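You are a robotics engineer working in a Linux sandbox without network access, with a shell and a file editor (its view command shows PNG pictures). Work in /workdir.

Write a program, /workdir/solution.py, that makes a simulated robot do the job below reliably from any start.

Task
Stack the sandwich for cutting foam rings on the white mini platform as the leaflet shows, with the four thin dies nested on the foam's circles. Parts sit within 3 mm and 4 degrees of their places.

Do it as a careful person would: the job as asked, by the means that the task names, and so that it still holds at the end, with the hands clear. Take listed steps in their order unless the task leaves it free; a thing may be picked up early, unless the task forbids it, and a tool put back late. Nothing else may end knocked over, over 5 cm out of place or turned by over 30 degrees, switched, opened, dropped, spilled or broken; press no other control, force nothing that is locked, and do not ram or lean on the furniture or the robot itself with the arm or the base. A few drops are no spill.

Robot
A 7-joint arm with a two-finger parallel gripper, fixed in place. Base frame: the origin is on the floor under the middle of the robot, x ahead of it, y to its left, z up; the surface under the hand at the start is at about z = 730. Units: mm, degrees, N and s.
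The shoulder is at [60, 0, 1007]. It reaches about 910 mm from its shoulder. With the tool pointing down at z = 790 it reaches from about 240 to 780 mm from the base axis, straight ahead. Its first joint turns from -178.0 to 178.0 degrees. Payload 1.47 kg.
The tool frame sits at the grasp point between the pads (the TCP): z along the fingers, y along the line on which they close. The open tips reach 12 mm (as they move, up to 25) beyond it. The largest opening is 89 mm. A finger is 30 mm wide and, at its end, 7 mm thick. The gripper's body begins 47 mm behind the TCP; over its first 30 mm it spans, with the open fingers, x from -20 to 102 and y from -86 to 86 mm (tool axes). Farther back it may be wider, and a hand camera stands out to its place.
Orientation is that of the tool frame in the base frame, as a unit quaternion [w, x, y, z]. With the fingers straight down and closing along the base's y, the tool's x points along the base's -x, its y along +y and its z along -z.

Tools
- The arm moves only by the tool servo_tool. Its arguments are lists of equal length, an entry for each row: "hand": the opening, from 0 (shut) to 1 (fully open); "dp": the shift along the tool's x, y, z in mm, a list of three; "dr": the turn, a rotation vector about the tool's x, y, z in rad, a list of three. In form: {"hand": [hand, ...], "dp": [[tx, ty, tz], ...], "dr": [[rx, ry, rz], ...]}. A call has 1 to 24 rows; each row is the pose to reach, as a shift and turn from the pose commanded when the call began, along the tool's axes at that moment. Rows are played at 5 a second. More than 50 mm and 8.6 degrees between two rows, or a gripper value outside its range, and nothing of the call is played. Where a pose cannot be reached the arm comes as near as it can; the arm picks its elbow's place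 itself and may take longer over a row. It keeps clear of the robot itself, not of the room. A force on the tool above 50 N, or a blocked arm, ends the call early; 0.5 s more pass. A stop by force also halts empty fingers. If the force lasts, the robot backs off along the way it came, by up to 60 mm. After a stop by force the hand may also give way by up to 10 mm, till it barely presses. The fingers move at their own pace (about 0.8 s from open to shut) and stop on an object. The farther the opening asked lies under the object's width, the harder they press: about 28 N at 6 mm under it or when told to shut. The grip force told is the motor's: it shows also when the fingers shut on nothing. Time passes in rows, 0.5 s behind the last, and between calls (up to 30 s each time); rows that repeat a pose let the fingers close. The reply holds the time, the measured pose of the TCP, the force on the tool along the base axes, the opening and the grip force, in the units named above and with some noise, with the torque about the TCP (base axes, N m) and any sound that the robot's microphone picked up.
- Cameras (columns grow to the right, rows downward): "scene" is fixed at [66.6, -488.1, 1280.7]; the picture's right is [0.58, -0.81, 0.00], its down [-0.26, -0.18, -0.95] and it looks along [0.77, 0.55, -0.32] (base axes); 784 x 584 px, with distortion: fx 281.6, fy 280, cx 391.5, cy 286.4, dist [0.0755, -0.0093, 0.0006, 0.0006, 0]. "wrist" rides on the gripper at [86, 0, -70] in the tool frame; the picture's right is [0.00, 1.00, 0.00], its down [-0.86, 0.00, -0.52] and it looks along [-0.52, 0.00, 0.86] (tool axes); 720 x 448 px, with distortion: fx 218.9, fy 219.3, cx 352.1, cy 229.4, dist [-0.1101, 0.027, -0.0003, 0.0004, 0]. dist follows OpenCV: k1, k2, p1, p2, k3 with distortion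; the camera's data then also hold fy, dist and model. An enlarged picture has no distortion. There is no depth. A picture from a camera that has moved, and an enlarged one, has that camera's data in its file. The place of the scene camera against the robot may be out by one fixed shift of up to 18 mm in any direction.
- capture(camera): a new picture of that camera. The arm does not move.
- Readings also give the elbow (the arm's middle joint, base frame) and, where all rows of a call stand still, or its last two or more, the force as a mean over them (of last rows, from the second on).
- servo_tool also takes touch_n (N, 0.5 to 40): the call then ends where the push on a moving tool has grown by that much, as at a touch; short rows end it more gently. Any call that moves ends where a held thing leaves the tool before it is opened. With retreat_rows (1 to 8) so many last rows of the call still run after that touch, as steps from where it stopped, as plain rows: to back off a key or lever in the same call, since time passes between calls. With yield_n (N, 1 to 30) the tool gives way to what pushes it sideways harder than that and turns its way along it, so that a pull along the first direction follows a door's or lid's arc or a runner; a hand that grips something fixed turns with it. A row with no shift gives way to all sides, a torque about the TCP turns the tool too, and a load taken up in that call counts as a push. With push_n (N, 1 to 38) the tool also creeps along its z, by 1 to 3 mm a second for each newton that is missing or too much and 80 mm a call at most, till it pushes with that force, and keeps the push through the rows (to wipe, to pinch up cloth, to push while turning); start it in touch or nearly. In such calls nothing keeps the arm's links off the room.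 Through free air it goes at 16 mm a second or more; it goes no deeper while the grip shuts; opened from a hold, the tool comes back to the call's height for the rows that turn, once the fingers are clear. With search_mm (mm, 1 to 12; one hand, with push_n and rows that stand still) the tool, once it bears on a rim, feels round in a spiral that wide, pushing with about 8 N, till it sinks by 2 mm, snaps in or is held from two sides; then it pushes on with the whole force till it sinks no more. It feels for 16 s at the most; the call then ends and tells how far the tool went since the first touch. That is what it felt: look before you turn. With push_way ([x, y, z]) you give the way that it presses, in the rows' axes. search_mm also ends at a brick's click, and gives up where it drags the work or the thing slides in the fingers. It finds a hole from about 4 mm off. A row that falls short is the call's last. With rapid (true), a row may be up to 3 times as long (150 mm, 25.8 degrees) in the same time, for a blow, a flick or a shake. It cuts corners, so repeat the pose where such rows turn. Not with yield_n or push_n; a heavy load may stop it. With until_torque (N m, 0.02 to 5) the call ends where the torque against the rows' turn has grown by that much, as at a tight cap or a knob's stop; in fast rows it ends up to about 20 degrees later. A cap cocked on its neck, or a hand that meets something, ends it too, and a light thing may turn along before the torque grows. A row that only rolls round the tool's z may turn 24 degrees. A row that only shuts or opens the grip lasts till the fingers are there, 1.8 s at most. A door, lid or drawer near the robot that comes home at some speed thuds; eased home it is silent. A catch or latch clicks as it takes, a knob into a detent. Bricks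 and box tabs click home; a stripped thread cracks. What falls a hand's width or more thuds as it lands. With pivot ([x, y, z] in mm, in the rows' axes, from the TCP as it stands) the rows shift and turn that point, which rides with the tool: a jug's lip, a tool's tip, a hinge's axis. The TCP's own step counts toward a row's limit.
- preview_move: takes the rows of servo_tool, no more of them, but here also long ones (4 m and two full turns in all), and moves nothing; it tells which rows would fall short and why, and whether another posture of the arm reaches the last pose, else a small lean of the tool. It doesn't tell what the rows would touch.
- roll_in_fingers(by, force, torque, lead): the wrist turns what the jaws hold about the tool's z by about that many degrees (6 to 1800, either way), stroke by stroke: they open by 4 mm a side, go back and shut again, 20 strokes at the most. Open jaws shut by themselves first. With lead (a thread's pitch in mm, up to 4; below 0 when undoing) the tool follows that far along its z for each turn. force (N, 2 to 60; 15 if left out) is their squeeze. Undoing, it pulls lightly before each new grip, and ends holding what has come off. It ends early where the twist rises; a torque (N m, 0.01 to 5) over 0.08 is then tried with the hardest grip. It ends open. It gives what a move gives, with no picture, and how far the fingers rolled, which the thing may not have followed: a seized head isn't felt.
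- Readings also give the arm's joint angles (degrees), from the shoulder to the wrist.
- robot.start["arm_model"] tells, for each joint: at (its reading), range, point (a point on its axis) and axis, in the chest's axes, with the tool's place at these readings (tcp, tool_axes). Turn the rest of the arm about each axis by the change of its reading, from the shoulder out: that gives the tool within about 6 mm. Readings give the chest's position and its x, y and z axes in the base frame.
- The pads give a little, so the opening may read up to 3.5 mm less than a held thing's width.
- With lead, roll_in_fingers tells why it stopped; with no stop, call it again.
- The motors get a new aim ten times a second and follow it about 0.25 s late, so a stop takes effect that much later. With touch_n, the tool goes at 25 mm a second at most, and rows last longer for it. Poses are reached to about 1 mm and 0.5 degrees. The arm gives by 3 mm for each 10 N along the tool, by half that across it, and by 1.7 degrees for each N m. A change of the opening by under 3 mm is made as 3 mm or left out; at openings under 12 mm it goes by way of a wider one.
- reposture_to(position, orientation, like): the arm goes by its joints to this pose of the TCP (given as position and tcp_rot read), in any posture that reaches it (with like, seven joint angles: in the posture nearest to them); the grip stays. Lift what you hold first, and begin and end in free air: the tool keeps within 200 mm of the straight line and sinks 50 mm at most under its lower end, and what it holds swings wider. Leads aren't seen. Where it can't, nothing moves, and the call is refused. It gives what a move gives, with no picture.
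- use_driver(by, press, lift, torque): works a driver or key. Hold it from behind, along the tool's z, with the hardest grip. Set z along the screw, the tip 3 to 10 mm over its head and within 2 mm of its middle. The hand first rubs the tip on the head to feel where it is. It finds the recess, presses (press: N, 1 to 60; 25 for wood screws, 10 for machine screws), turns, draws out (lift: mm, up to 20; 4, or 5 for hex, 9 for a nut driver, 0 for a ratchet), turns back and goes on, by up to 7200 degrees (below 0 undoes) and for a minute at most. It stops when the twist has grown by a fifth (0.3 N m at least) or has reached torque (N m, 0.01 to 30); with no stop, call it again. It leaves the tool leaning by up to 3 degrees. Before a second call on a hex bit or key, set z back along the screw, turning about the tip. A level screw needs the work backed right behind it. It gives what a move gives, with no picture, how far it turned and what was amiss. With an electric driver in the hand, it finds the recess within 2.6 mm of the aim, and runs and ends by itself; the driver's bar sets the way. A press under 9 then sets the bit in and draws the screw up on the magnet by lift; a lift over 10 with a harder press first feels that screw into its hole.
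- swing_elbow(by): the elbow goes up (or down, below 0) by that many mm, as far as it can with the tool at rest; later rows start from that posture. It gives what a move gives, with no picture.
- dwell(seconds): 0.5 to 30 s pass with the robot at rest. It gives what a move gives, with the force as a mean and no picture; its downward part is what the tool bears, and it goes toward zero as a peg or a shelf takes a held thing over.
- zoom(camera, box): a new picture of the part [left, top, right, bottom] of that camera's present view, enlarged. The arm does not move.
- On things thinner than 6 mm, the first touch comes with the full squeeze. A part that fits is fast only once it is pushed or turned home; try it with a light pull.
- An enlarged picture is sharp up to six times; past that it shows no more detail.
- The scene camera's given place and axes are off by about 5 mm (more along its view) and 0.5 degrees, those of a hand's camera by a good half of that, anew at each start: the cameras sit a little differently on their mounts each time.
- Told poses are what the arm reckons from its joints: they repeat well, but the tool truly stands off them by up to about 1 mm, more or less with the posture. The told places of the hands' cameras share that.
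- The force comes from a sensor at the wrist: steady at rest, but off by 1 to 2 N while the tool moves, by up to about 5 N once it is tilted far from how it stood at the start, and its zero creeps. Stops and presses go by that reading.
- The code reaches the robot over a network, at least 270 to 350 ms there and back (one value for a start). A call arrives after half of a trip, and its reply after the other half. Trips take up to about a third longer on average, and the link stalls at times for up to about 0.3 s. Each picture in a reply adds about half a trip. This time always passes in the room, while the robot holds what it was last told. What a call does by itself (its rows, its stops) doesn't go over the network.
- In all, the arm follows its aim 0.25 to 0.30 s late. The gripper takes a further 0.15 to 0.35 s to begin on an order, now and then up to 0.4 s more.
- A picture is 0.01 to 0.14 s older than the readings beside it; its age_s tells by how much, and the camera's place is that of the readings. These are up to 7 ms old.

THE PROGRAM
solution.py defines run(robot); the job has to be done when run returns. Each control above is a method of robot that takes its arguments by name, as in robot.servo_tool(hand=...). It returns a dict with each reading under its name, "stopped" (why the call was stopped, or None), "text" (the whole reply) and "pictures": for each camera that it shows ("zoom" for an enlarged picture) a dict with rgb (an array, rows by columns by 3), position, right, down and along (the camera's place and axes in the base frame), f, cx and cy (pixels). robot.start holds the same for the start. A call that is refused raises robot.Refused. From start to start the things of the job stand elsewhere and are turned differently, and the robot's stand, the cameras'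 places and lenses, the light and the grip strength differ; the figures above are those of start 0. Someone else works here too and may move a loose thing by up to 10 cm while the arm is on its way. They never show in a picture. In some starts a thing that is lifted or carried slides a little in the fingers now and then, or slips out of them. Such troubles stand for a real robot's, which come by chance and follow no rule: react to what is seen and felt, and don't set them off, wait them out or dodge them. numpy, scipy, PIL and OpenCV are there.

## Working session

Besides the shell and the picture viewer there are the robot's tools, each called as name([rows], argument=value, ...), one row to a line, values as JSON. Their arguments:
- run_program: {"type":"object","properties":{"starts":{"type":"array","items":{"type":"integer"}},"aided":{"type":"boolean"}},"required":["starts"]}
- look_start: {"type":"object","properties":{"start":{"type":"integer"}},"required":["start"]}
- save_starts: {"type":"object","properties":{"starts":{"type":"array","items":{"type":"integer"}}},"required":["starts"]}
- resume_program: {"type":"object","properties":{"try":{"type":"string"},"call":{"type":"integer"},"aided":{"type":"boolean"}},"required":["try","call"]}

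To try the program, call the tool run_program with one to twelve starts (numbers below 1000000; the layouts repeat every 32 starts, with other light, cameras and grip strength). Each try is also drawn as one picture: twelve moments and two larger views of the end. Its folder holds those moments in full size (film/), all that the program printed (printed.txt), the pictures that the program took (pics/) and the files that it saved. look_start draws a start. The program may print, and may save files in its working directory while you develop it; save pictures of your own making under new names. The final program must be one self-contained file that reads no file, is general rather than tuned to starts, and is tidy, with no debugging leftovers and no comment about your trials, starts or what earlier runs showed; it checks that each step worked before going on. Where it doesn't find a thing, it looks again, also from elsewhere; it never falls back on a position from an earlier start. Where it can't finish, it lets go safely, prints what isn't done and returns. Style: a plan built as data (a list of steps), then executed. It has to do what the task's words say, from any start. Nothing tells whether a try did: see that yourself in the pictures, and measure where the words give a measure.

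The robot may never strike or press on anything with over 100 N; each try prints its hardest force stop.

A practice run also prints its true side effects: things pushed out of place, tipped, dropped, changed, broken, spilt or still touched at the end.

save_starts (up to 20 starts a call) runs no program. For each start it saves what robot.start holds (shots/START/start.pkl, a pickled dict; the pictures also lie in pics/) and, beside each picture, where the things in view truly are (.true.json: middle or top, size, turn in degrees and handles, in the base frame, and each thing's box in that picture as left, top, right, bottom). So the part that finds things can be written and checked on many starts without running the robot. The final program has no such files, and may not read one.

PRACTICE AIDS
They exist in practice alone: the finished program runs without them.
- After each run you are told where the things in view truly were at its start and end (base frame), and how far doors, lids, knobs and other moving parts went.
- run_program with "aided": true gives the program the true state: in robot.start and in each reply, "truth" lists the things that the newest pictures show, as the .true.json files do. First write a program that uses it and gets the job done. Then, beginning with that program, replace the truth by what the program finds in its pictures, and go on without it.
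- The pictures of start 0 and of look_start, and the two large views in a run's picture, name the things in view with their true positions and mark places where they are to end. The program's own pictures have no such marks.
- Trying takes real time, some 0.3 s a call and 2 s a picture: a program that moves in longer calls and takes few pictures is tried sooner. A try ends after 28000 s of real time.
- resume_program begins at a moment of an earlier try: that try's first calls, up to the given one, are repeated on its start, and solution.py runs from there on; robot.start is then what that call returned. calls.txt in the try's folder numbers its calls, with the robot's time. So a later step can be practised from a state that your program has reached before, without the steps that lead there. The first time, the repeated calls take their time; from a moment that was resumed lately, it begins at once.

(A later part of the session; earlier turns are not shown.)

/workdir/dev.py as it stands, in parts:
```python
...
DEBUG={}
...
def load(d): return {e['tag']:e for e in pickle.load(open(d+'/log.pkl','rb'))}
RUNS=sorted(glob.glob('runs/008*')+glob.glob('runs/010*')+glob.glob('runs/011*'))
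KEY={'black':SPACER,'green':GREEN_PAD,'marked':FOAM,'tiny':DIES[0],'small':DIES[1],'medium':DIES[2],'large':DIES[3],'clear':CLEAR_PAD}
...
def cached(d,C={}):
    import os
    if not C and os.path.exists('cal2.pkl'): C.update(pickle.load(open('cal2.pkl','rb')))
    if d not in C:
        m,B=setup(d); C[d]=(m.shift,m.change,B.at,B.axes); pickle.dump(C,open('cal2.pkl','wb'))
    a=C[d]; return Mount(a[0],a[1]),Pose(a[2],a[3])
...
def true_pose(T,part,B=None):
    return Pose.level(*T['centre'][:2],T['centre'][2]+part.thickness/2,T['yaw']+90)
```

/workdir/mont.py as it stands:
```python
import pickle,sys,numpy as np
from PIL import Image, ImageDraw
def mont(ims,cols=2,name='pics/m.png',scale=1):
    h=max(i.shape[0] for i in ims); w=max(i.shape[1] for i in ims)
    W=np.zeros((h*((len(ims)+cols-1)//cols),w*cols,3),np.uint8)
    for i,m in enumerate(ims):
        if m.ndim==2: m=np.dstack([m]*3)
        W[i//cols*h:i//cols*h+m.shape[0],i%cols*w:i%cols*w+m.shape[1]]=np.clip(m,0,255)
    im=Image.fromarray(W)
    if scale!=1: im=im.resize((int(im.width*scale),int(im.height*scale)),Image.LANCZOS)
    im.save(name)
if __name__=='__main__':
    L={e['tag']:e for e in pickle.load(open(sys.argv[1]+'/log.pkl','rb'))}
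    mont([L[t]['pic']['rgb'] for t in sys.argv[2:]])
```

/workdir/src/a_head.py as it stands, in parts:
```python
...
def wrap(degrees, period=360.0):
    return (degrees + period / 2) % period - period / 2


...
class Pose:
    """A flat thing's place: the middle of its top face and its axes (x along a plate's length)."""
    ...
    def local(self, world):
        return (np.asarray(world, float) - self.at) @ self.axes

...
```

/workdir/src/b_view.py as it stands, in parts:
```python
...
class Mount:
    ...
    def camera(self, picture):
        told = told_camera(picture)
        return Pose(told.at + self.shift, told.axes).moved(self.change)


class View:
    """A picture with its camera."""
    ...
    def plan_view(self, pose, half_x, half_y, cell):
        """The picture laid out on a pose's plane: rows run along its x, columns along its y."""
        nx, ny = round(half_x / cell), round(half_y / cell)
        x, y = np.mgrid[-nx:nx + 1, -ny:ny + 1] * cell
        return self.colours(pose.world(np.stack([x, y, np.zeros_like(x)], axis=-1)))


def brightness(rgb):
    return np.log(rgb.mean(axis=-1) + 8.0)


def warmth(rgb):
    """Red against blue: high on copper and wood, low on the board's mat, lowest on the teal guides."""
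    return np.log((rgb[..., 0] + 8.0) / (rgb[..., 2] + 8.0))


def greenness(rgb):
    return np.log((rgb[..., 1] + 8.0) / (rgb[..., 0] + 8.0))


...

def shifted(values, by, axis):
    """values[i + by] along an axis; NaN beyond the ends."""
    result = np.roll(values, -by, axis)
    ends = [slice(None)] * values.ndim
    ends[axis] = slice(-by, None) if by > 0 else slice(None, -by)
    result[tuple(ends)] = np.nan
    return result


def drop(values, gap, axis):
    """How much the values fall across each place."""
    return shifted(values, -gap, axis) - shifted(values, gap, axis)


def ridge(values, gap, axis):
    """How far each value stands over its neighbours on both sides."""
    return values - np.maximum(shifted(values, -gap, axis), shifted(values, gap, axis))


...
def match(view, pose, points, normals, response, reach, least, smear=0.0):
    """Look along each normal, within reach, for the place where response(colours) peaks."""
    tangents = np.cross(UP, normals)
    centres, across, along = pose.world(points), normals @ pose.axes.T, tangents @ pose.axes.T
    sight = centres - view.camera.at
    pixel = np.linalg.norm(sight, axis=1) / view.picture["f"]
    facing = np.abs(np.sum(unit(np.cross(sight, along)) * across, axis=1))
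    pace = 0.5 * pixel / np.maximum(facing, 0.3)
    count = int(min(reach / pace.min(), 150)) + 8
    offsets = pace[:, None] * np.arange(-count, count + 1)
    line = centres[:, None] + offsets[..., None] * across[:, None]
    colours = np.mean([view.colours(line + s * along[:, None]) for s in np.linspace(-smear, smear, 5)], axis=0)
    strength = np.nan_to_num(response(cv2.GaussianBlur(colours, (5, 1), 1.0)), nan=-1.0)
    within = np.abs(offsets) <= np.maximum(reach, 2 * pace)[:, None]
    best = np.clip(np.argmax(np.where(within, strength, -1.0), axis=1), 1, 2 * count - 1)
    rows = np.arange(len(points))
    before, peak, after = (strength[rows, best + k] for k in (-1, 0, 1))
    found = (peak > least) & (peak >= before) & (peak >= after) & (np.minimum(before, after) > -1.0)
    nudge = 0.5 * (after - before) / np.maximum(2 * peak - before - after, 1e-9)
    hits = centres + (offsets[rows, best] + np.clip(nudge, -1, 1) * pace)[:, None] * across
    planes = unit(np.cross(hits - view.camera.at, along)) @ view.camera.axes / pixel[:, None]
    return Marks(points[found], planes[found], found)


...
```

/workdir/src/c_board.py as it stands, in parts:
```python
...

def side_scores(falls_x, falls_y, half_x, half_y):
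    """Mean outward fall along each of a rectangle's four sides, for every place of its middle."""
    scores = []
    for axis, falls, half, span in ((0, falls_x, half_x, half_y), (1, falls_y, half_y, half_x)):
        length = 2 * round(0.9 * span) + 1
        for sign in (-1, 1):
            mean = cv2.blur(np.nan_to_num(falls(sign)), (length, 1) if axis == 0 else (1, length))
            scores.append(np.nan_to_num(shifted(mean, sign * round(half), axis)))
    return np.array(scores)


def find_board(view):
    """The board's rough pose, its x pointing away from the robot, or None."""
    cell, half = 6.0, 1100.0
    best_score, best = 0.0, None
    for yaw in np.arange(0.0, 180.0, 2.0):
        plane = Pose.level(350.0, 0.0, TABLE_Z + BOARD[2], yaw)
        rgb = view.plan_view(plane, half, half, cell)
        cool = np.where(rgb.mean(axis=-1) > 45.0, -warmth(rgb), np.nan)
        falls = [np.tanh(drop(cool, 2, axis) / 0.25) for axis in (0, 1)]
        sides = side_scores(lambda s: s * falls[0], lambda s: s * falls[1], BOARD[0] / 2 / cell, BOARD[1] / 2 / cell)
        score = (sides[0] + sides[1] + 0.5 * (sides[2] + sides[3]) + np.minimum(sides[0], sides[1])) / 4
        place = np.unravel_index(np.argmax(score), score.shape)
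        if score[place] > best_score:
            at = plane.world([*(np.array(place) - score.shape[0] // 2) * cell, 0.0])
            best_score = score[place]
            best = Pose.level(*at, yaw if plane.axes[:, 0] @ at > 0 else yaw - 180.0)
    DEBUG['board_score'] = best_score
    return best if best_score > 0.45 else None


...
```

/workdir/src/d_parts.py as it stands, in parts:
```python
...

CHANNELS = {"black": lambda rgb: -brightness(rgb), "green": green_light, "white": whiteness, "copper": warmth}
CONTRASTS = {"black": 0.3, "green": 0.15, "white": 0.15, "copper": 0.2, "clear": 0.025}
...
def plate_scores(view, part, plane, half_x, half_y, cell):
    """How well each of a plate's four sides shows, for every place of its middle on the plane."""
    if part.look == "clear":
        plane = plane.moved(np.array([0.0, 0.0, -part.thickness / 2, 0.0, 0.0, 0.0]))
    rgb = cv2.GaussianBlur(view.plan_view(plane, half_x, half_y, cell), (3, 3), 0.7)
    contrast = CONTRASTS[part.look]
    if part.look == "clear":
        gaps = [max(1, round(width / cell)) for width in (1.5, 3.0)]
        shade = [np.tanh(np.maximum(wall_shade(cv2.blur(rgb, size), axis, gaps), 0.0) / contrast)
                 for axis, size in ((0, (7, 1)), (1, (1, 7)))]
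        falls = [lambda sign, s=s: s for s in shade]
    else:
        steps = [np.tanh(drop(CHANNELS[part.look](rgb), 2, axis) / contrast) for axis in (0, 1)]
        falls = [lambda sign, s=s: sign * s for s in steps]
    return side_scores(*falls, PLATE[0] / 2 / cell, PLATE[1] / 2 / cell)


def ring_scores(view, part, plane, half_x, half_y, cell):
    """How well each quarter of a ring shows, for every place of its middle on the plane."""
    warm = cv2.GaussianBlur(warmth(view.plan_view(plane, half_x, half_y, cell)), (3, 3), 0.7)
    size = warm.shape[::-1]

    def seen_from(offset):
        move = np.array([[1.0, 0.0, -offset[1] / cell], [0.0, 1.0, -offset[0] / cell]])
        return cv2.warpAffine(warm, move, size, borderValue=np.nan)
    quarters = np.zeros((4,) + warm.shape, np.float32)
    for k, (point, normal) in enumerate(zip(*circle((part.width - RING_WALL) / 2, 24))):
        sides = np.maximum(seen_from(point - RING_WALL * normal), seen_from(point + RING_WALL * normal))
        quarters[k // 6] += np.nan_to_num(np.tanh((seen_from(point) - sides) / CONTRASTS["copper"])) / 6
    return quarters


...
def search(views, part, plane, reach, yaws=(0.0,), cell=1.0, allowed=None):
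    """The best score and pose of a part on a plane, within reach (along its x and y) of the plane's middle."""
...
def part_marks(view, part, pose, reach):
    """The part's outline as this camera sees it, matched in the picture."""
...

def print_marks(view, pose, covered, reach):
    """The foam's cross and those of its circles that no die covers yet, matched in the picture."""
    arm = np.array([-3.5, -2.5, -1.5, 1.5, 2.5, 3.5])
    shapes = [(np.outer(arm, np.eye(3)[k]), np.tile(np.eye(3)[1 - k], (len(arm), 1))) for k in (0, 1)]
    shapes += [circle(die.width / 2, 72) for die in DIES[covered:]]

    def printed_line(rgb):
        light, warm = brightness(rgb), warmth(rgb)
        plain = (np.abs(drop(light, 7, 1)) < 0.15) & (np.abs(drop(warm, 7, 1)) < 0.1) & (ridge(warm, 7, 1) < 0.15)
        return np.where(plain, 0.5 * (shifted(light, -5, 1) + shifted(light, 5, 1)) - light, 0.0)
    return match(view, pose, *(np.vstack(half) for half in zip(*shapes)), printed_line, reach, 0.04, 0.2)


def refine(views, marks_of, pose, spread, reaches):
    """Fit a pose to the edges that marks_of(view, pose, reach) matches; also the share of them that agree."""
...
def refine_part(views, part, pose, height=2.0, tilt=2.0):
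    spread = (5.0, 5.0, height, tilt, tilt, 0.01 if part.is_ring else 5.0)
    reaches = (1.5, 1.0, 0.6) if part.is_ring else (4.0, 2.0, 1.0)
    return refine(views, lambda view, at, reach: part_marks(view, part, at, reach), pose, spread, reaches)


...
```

View /workdir/pics/m.png

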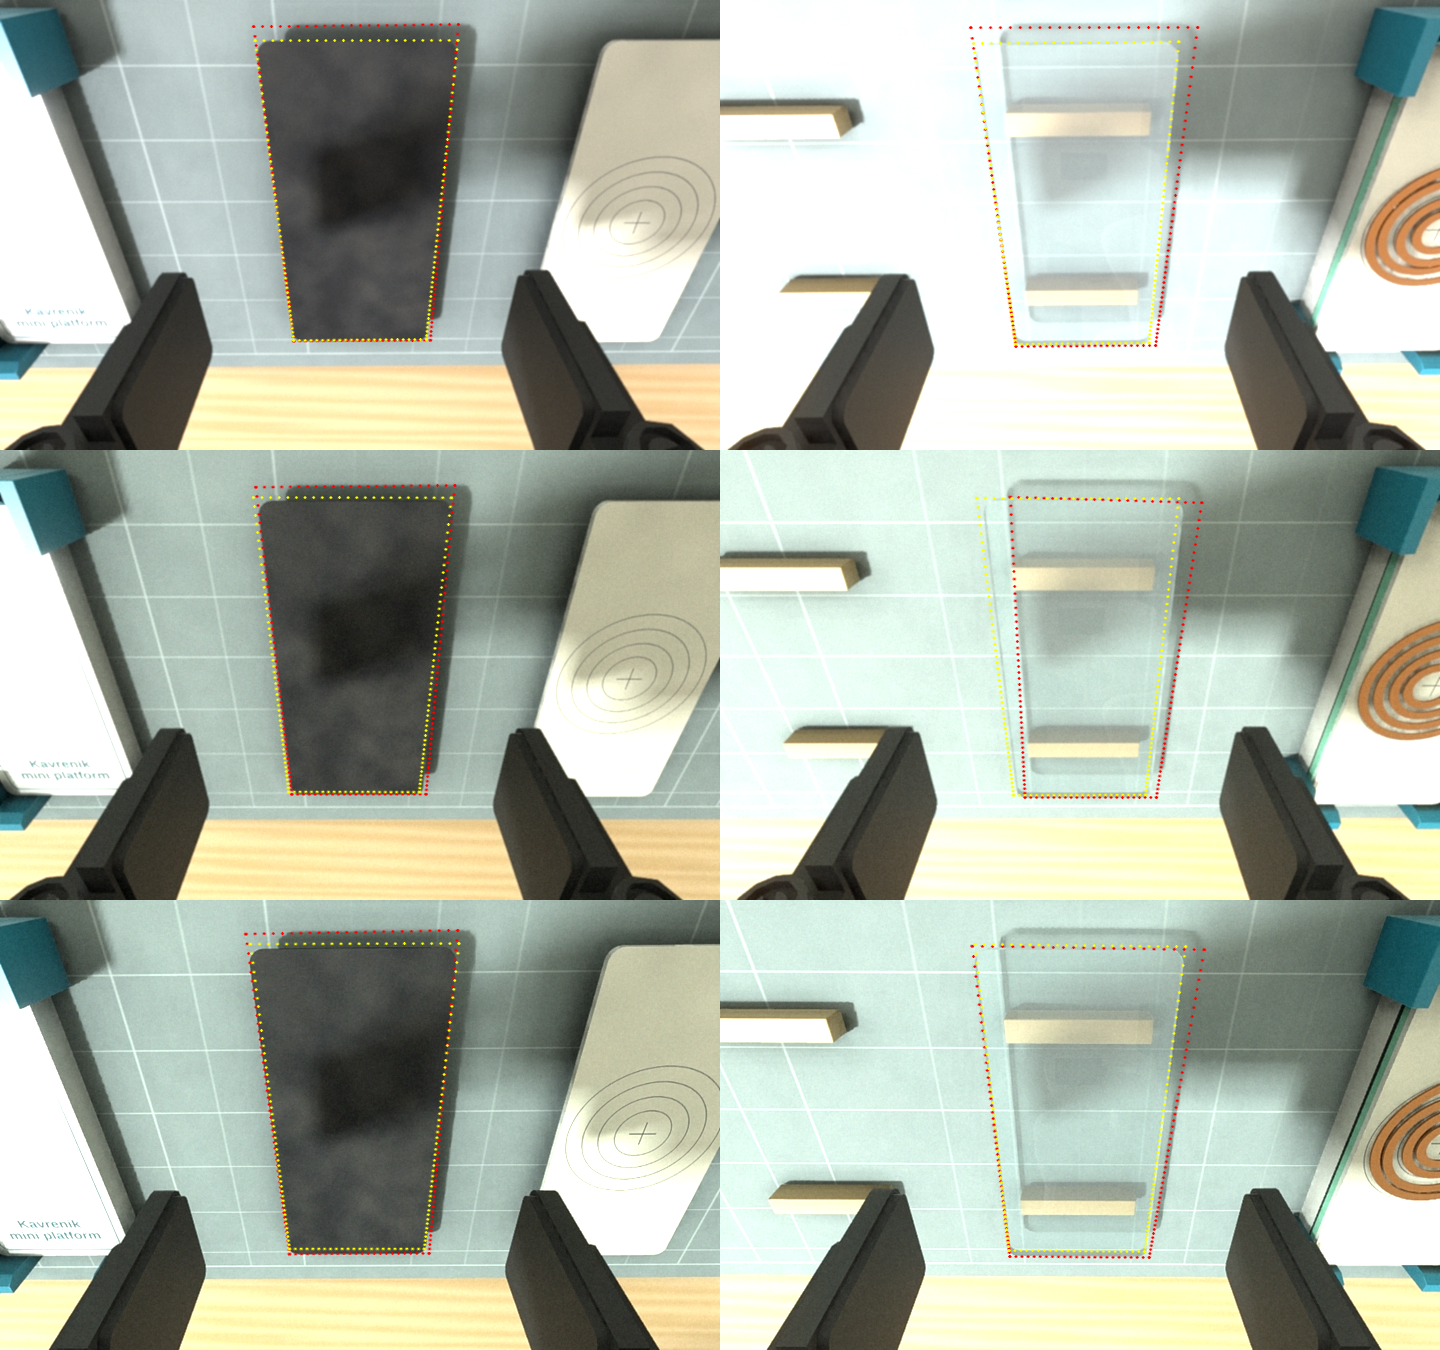

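```bash
cd /workdir && python - <<'EOF'
from dev import *
ims=[]
for d in RUNS[4:6]:
    L=load(d)
    ims+=[L[t]['pic']['rgb'] for t in ('clear_lift','clear_hoverz','clear_placedz')]
L=load(RUNS[5])
mont([ims[0],ims[3],ims[1],ims[4],ims[2],ims[5]],2)
EOF
```

```text
(no output)
```

View /workdir/pics/m.png

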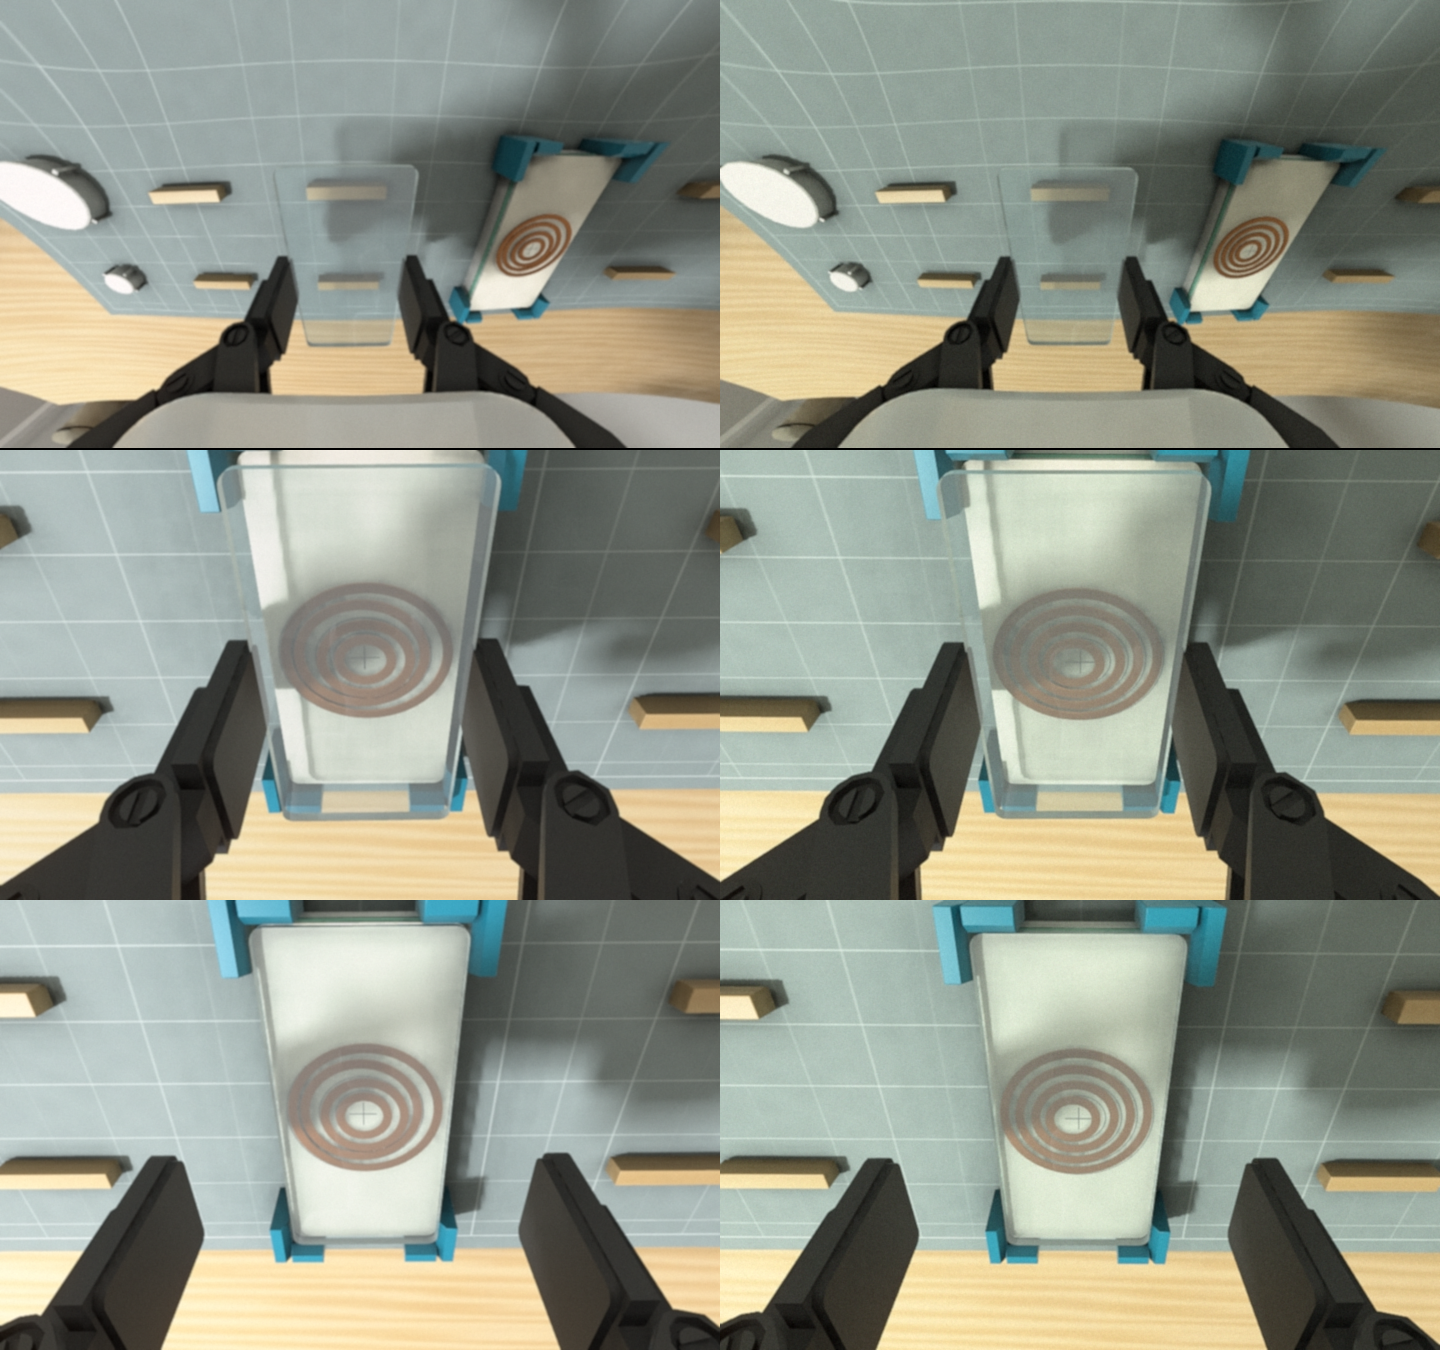

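```bash
cd /workdir && cat > t7.py <<'EOF'
from dev import *
ims=[]
def st(x,g):
    x=cv2.GaussianBlur(x,(0,0),1.0)
    return np.nan_to_num(128+g*(x-np.nanmedian(x)))[::-1,::-1]
for d in [RUNS[i] for i in (0,3,5,7)]:
    L=load(d); m,B=cached(d)
    e=L['clear_lookz']; T=e['truth']['clear']; p=true_pose(T,CLEAR_PAD)
    p=Pose(p.at,B.axes)
    rgb=View(e['pic'],m).plan_view(p,80,50,.5)
    ims+=[np.nan_to_num(rgb)[::-1,::-1],st(brightness(rgb),400),st(warmth(rgb),1500),st(np.log((rgb[...,2]+8)/(rgb[...,1]+8)),2000)]
    rgb=View(L['cal0']['pic'],m).plan_view(p,80,50,.5)
    ims+=[st(brightness(rgb),400),st(warmth(rgb),1500),st(np.log((rgb[...,2]+8)/(rgb[...,1]+8)),2000)]
mont(ims,7)
EOF
python t7.py
```

```text
(no output)
```

View /workdir/pics/m.png

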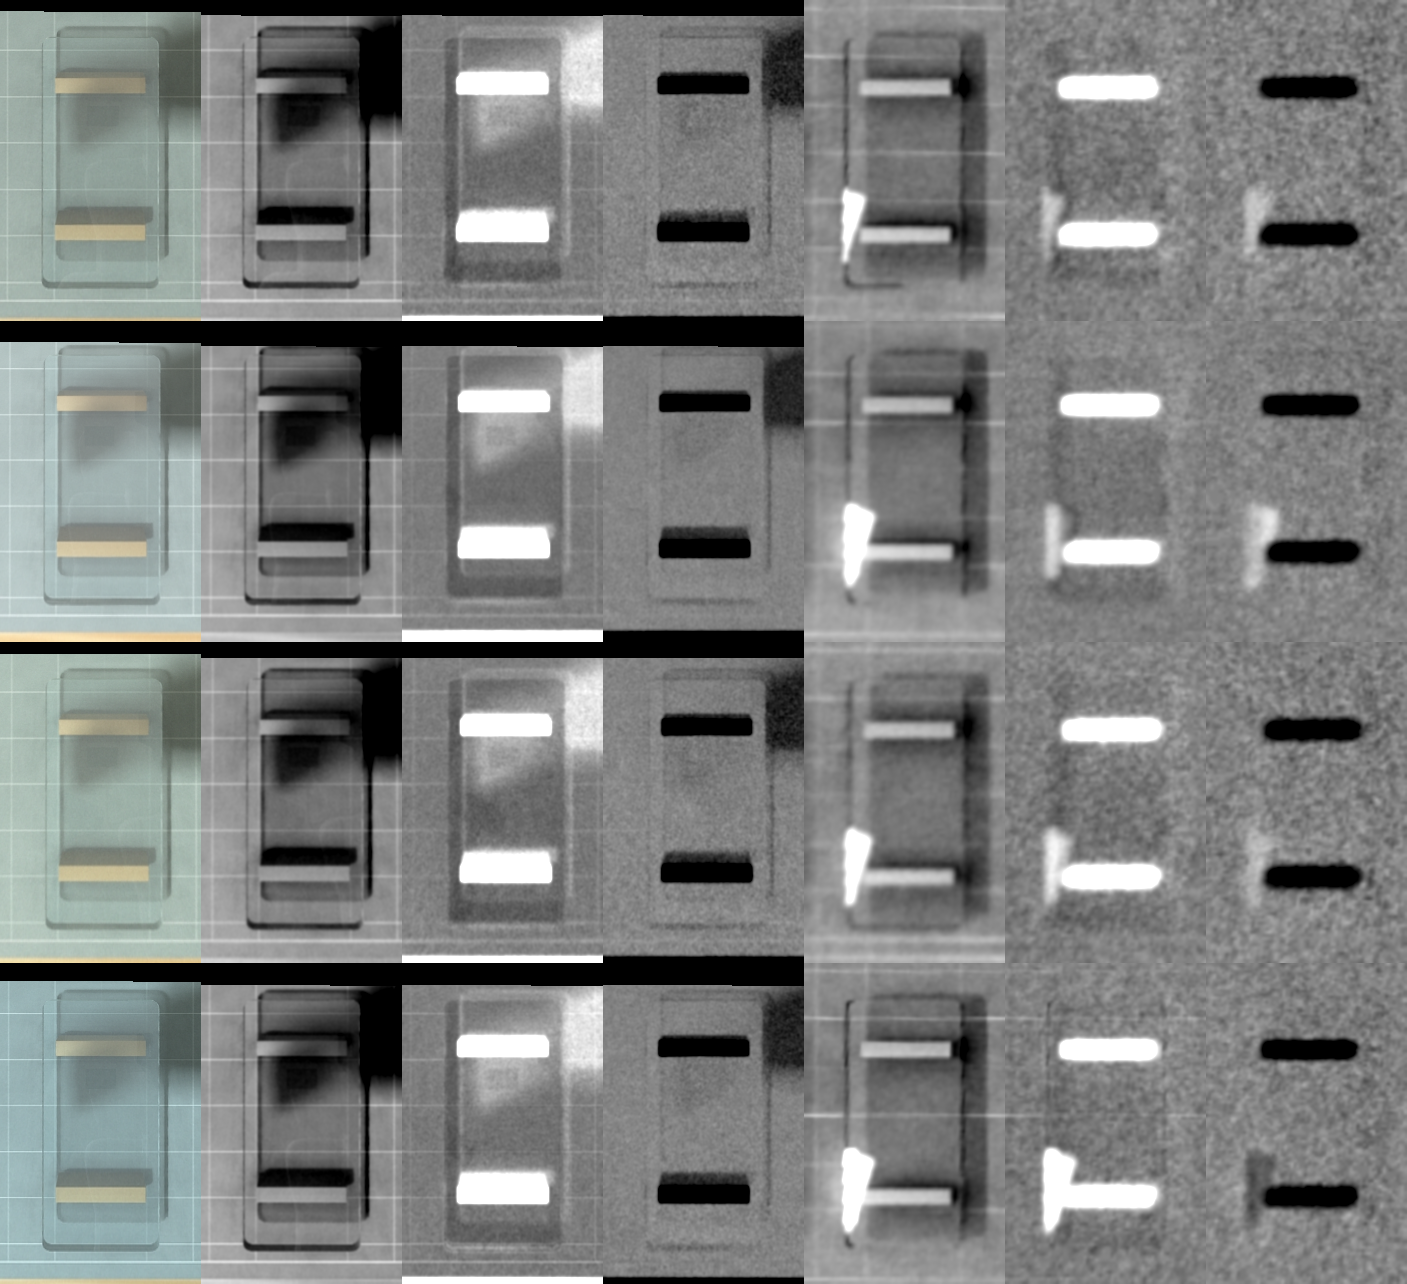

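```bash
cd /workdir && cat > t7.py <<'EOF'
from dev import *
ims=[]
def st(x,g):
    x=cv2.GaussianBlur(x,(0,0),1.0)
    return np.nan_to_num(128+g*(x-np.nanmedian(x)))[::-1,::-1]
for d in [RUNS[i] for i in (0,3,5,7)]:
    L=load(d); m,B=cached(d)
    e=L['clear_lookz']; T=e['truth']['clear']; p=true_pose(T,CLEAR_PAD)
    p=Pose(p.at,B.axes)
    rgb=View(e['pic'],m).plan_view(p,80,50,.5)
    ims+=[st(-warmth(rgb)-k*brightness(rgb),2000) for k in (.06,.12,.2)]
    for t in ('clear_hover','clear_placedz'):
        e=L[t]; p=Pose(true_pose(e['truth']['clear'],CLEAR_PAD).at,B.axes)
        rgb=View(e['pic'],m).plan_view(p,80,50,.5)
        ims+=[st(-warmth(rgb)-k*brightness(rgb),600) for k in (.12,)]
    e=L['black_lookz']; p=Pose(true_pose(e['truth']['black'],SPACER).at,B.axes)
    rgb=View(e['pic'],m).plan_view(p,80,50,.5)
    ims+=[st(-greenness(rgb)-k*brightness(rgb),500) for k in (.05,.12)]
mont(ims,7)
EOF
python t7.py; grep -h board runs/010_start2/out.txt runs/010_start8/out.txt
```

```text
  board 747.9 depth 1.5 grip 58.0 1.6
  board 747.7 depth 2.0 grip 58.0 18.0
  board 747.9 depth 1.1 grip 58.0 9.6
  board 747.6 depth 1.9 grip 18.9 17.5
  board 747.6 depth 1.8 grip 29.9 18.1
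  board 747.5 depth 2.7 grip 40.7 18.7
  board 747.7 depth 2.4 grip 52.0 18.0
  board 747.6 depth 1.8 grip 58.0 18.2
  board 747.5 depth 1.7 grip 58.0 2.3
  board 747.4 depth 2.0 grip 58.0 18.1
  board 747.3 depth 2.1 grip 58.0 10.8
  board 747.2 depth 2.7 grip 18.8 17.5
  board 747.3 depth 2.1 grip 30.0 17.6
  board 747.1 depth 2.4 grip 40.8 18.9
  board 747.2 depth 2.0 grip 52.0 18.9
  board 747.4 depth 2.0 grip 58.0 18.0
```

View /workdir/pics/m.png

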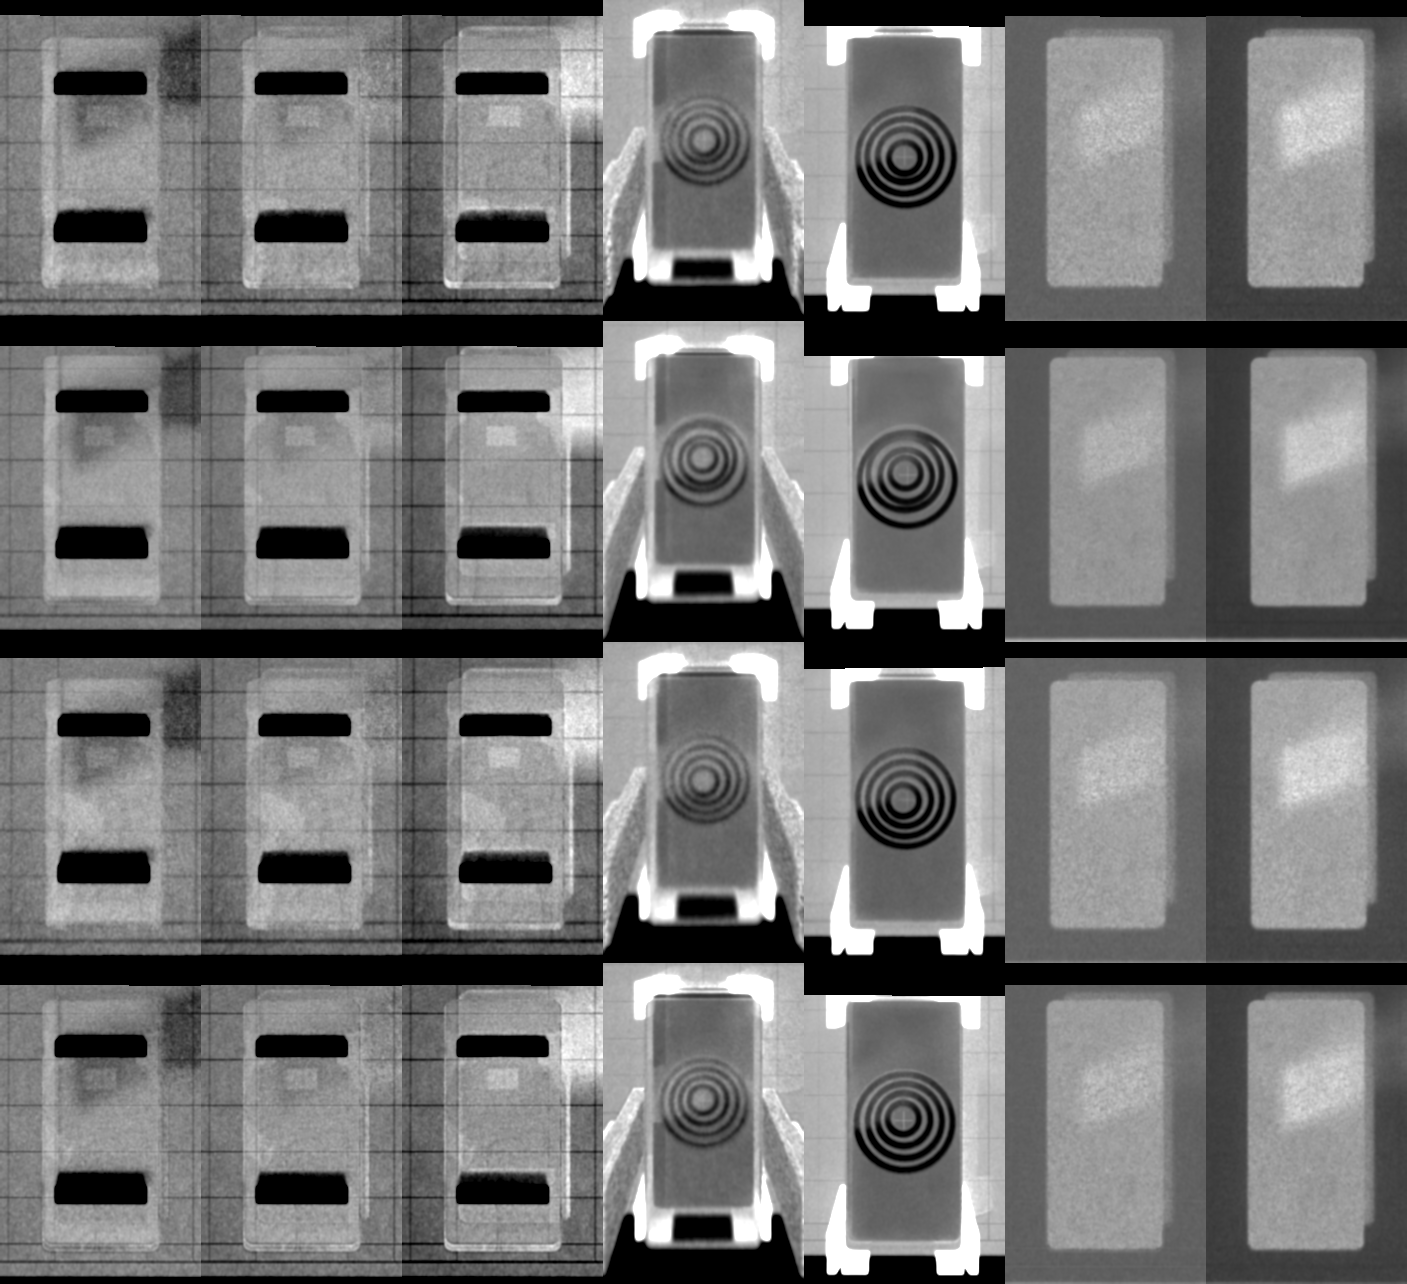

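```bash
cd /workdir && python - <<'EOF'
s=open('src/b_view.py').read()
s=s.replace('''def shifted(''','''def blackness(rgb):
    """Dark and without the mat's green, so that the card stands out from its own shadow."""
    return -greenness(rgb) - 0.08 * brightness(rgb)


def tint(rgb):
    """The clear pad's faint blue, weighed so that shadows leave it unchanged."""
    return -warmth(rgb) - 0.09 * brightness(rgb)


def shifted(''',1)
open('src/b_view.py','w').write(s)
s=open('src/d_parts.py').read()
a=s.index('CHANNELS ='); b=s.index('def ring_scores')
s=s[:a]+'''# For each look: the quantity that is higher on the part than around it, and by about how much.
CUES = {"black": (blackness, 0.08), "green": (green_light, 0.15), "white": (whiteness, 0.15),
        "copper": (warmth, 0.2), "clear": (tint, 0.02)}


def plate_scores(view, part, plane, half_x, half_y, cell):
    """How well each of a plate's four sides shows, for every place of its middle on the plane."""
    cue, contrast = CUES[part.look]
    values = cue(cv2.GaussianBlur(view.plan_view(plane, half_x, half_y, cell), (3, 3), 0.7))
    falls = [np.tanh(drop(cv2.blur(values, size), 2, axis) / contrast) for axis, size in ((0, (7, 1)), (1, (1, 7)))]
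    return side_scores(falls, PLATE[0] / 2 / cell, PLATE[1] / 2 / cell)


'''+s[b:]
s=s.replace('CONTRASTS["copper"]','CUES[part.look][1]')
a=s.index('    contrast = CONTRASTS[part.look]\n    if part.look == "clear":\n        return match'); b=s.index('def print_marks')
s=s[:a]+'''    if part.look not in ("white", "green"):
        wall_shows = np.sum((pose.local(view.camera.at) - points) * normals, axis=1) > 0
        points = points - np.outer(wall_shows, UP) * part.thickness
    cue, contrast = CUES[part.look]
    faint = part.look in ("clear", "black")
    return match(view, pose, points, normals, lambda rgb: step_down(cue(rgb), 10 if faint else 3),
                 reach, 0.5 * contrast, 0.2 if part.is_ring else 2.0)


'''+s[b:]
open('src/d_parts.py','w').write(s)
s=open('src/b_view.py').read()
s=s.replace('''def ridge(''','''def step_down(profiles, depth):
    """How much each row's mean over some samples falls across each place."""
    return np.mean([drop(profiles, gap, 1) for gap in range(1, depth + 1)], axis=0)


def ridge(''',1)
s=s.replace("count = int(min(reach / pace.min(), 150)) + 8","count = int(min(reach / pace.min(), 150)) + 16")
open('src/b_view.py','w').write(s)
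s=open('src/c_board.py').read()
a=s.index('def side_scores'); b=s.index('def find_board')
s=s[:a]+'''def side_scores(falls, half_x, half_y):
    """Mean outward fall along each of a rectangle's four sides, for every place of its middle."""
    scores = []
    for axis, half, span in ((0, half_x, half_y), (1, half_y, half_x)):
        length = 2 * round(0.9 * span) + 1
        mean = cv2.blur(np.nan_to_num(falls[axis]), (length, 1) if axis == 0 else (1, length))
        scores += [np.nan_to_num(sign * shifted(mean, sign * round(half), axis)) for sign in (-1, 1)]
    return np.array(scores)


'''+s[b:]
s=s.replace("side_scores(lambda s: s * falls[0], lambda s: s * falls[1], BOARD","side_scores(falls, BOARD")
s=s.replace("    DEBUG['board_score'] = best_score\n","")
open('src/c_board.py','w').write(s)
EOF
cat > t5.py <<'EOF'
from dev import *
from collections import defaultdict
S=defaultdict(list)
def err(p,T,part,B):
    tp=true_pose(T,part); e=(p.at-tp.at)@B.axes
    return [*e,wrap(p.yaw-tp.yaw,180) if not part.is_ring else 0,p.tilt-T['tilt']]
for d in RUNS:
    L=load(d); m,B=cached(d)
    for k,part in KEY.items():
        if k+'_lookz' not in L: continue
        e=L[k+'_lookz']; T=e['truth'][k]; c=np.array(T['centre'])
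        v=View(e['pic'],m); t0=time.time()
        guess=Pose(np.array([c[0]+3,c[1]-4,B.at[2]+9+part.thickness]),B.axes)
        sc,pose=search([v],part,guess,np.array([20.,20]),yaws=np.arange(-12,12.1,2),cell=1.0 if not part.is_ring else .5)
        if pose is None: print(d,k,'none'); continue
        p,q=refine_part([v],part,pose,0.5,0.2)
        S[k+' look'].append([sc,q,*err(p,T,part,B)])
        for tag in ('_lift','_hoverz'):
            if k+tag not in L: continue
            e=L[k+tag]; T=e['truth'][k]; v=View(e['pic'],m); tp=true_pose(T,part)
            if np.linalg.norm(tp.at-e['position'])>40: continue
            g=Pose(tp.at+B.axes@[1.5,0,1.0],B.axes)
            p,q=refine([v],lambda view,at,reach:part_marks(view,part,at,reach),g,(3,1,2,2,3,.01 if part.is_ring else .5),(2.5,1.2,.6) if part.is_ring else (4,2,1))
            S[k+tag].append([0,q,*err(p,T,part,B)])
for k,a in S.items():
    a=np.array(a); print(f'{k:14s}',len(a),'min',a.min(0),'max',a.max(0))
EOF
python t5.py 2>&1 | tail -40
```

```text
black look     18 min [ 0.77  0.82 -1.1  -1.33 -0.82 -0.14  0.02] max [0.79 0.95 0.45 0.48 1.27 0.36 0.13]
black_lift     18 min [ 0.    0.47 -1.62 -1.22 -2.94 -0.5   0.8 ] max [ 0.    0.59  0.39  0.18 -0.09  0.26  2.84]
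black_hoverz   18 min [ 0.    0.45 -1.12 -0.94 -0.66 -0.34 -0.77] max [0.   0.73 4.12 0.31 0.93 0.47 2.01]
green look     18 min [ 0.96  0.98 -0.42 -0.82  0.57 -0.15  0.02] max [0.98 1.   1.16 0.19 2.39 0.39 0.17]
green_lift     18 min [ 0.    0.66 -0.02 -1.55 -0.42 -0.32  0.06] max [0.   0.82 1.82 0.08 1.56 0.4  2.72]
green_hoverz   18 min [ 0.    0.69  0.07 -1.26 -0.57 -0.38  0.24] max [0.   0.95 1.56 0.44 1.91 0.48 0.88]
marked look    18 min [ 1.    1.   -0.63 -0.76 -0.06 -0.18  0.03] max [1.   1.   1.17 0.62 1.95 0.37 0.16]
marked_lift    18 min [ 0.    0.88 -0.99 -0.83 -0.04 -0.15 -0.87] max [0.   0.95 1.61 0.31 2.13 0.48 0.73]
marked_hoverz  18 min [ 0.    0.83 -0.54 -0.87 -0.56 -0.39 -0.55] max [0.   0.95 1.42 0.29 1.75 0.52 0.68]
tiny look      18 min [ 1.    0.98 -1.97 -0.81 -1.94  0.    0.02] max [ 1.    1.    0.16  0.34 -0.04  0.    0.16]
tiny_lift      18 min [ 0.    0.45 -4.11 -0.83 -3.84  0.    0.6 ] max [0.   0.68 1.44 0.51 1.4  0.   5.9 ]
tiny_hoverz    17 min [ 0.    0.72 -2.58 -0.98 -3.46  0.    0.21] max [ 0.    1.   -0.4   0.38  0.81  0.    8.27]
small look     18 min [ 1.    0.95 -1.73 -1.35 -1.69  0.    0.01] max [ 1.    1.   -0.22  0.17  0.31  0.    0.11]
small_lift     18 min [ 0.    0.5  -3.29 -0.89 -3.22  0.    0.29] max [0.   0.65 3.63 0.63 4.85 0.   3.41]
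small_hoverz   18 min [ 0.    0.61 -1.7  -1.16 -1.31  0.   -0.44] max [ 0.    0.92 -0.06  0.33  1.45  0.    0.77]
medium look    18 min [ 1.    0.89 -1.37 -0.85 -1.33  0.    0.06] max [1.   1.   0.43 0.23 0.79 0.   0.24]
medium_lift    18 min [ 0.    0.47 -2.19 -0.56 -1.95  0.   -0.2 ] max [0.   0.67 1.76 0.68 1.54 0.   2.9 ]
medium_hoverz  18 min [ 0.    0.58 -1.66 -1.33 -1.49  0.   -0.55] max [0.   1.   0.24 0.19 1.52 0.   0.58]
large look     18 min [ 1.    0.94 -1.08 -1.2  -1.29  0.    0.04] max [1.   1.   0.06 0.35 0.94 0.   0.24]
large_lift     18 min [ 0.    0.53 -0.09 -0.89  0.71  0.    0.63] max [0.   0.69 3.54 0.56 4.13 0.   3.17]
large_hoverz   18 min [ 0.    0.52 -1.59 -1.01 -1.21  0.    0.06] max [0.   0.91 0.63 0.28 0.81 0.   1.45]
clear look     18 min [ 0.5   0.41 -1.94 -1.85 -1.21 -0.19  0.04] max [0.63 0.7  0.61 0.3  2.9  0.26 0.63]
clear_lift     18 min [ 0.    0.57 -3.11 -1.27 -1.87 -0.87  0.29] max [0.   0.73 0.32 0.95 2.1  0.88 1.8 ]
clear_hoverz   18 min [ 0.    0.46 -2.18 -0.92 -3.02 -0.3   0.18] max [ 0.    0.69  2.93  0.37 -0.4   0.81  3.48]
```

```bash
cd /workdir && python mont.py runs/011_start3 tiny_hoverz tiny_placedz small_hoverz medium_hoverz large_hoverz large_placedz
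```

```text
(no output)
```

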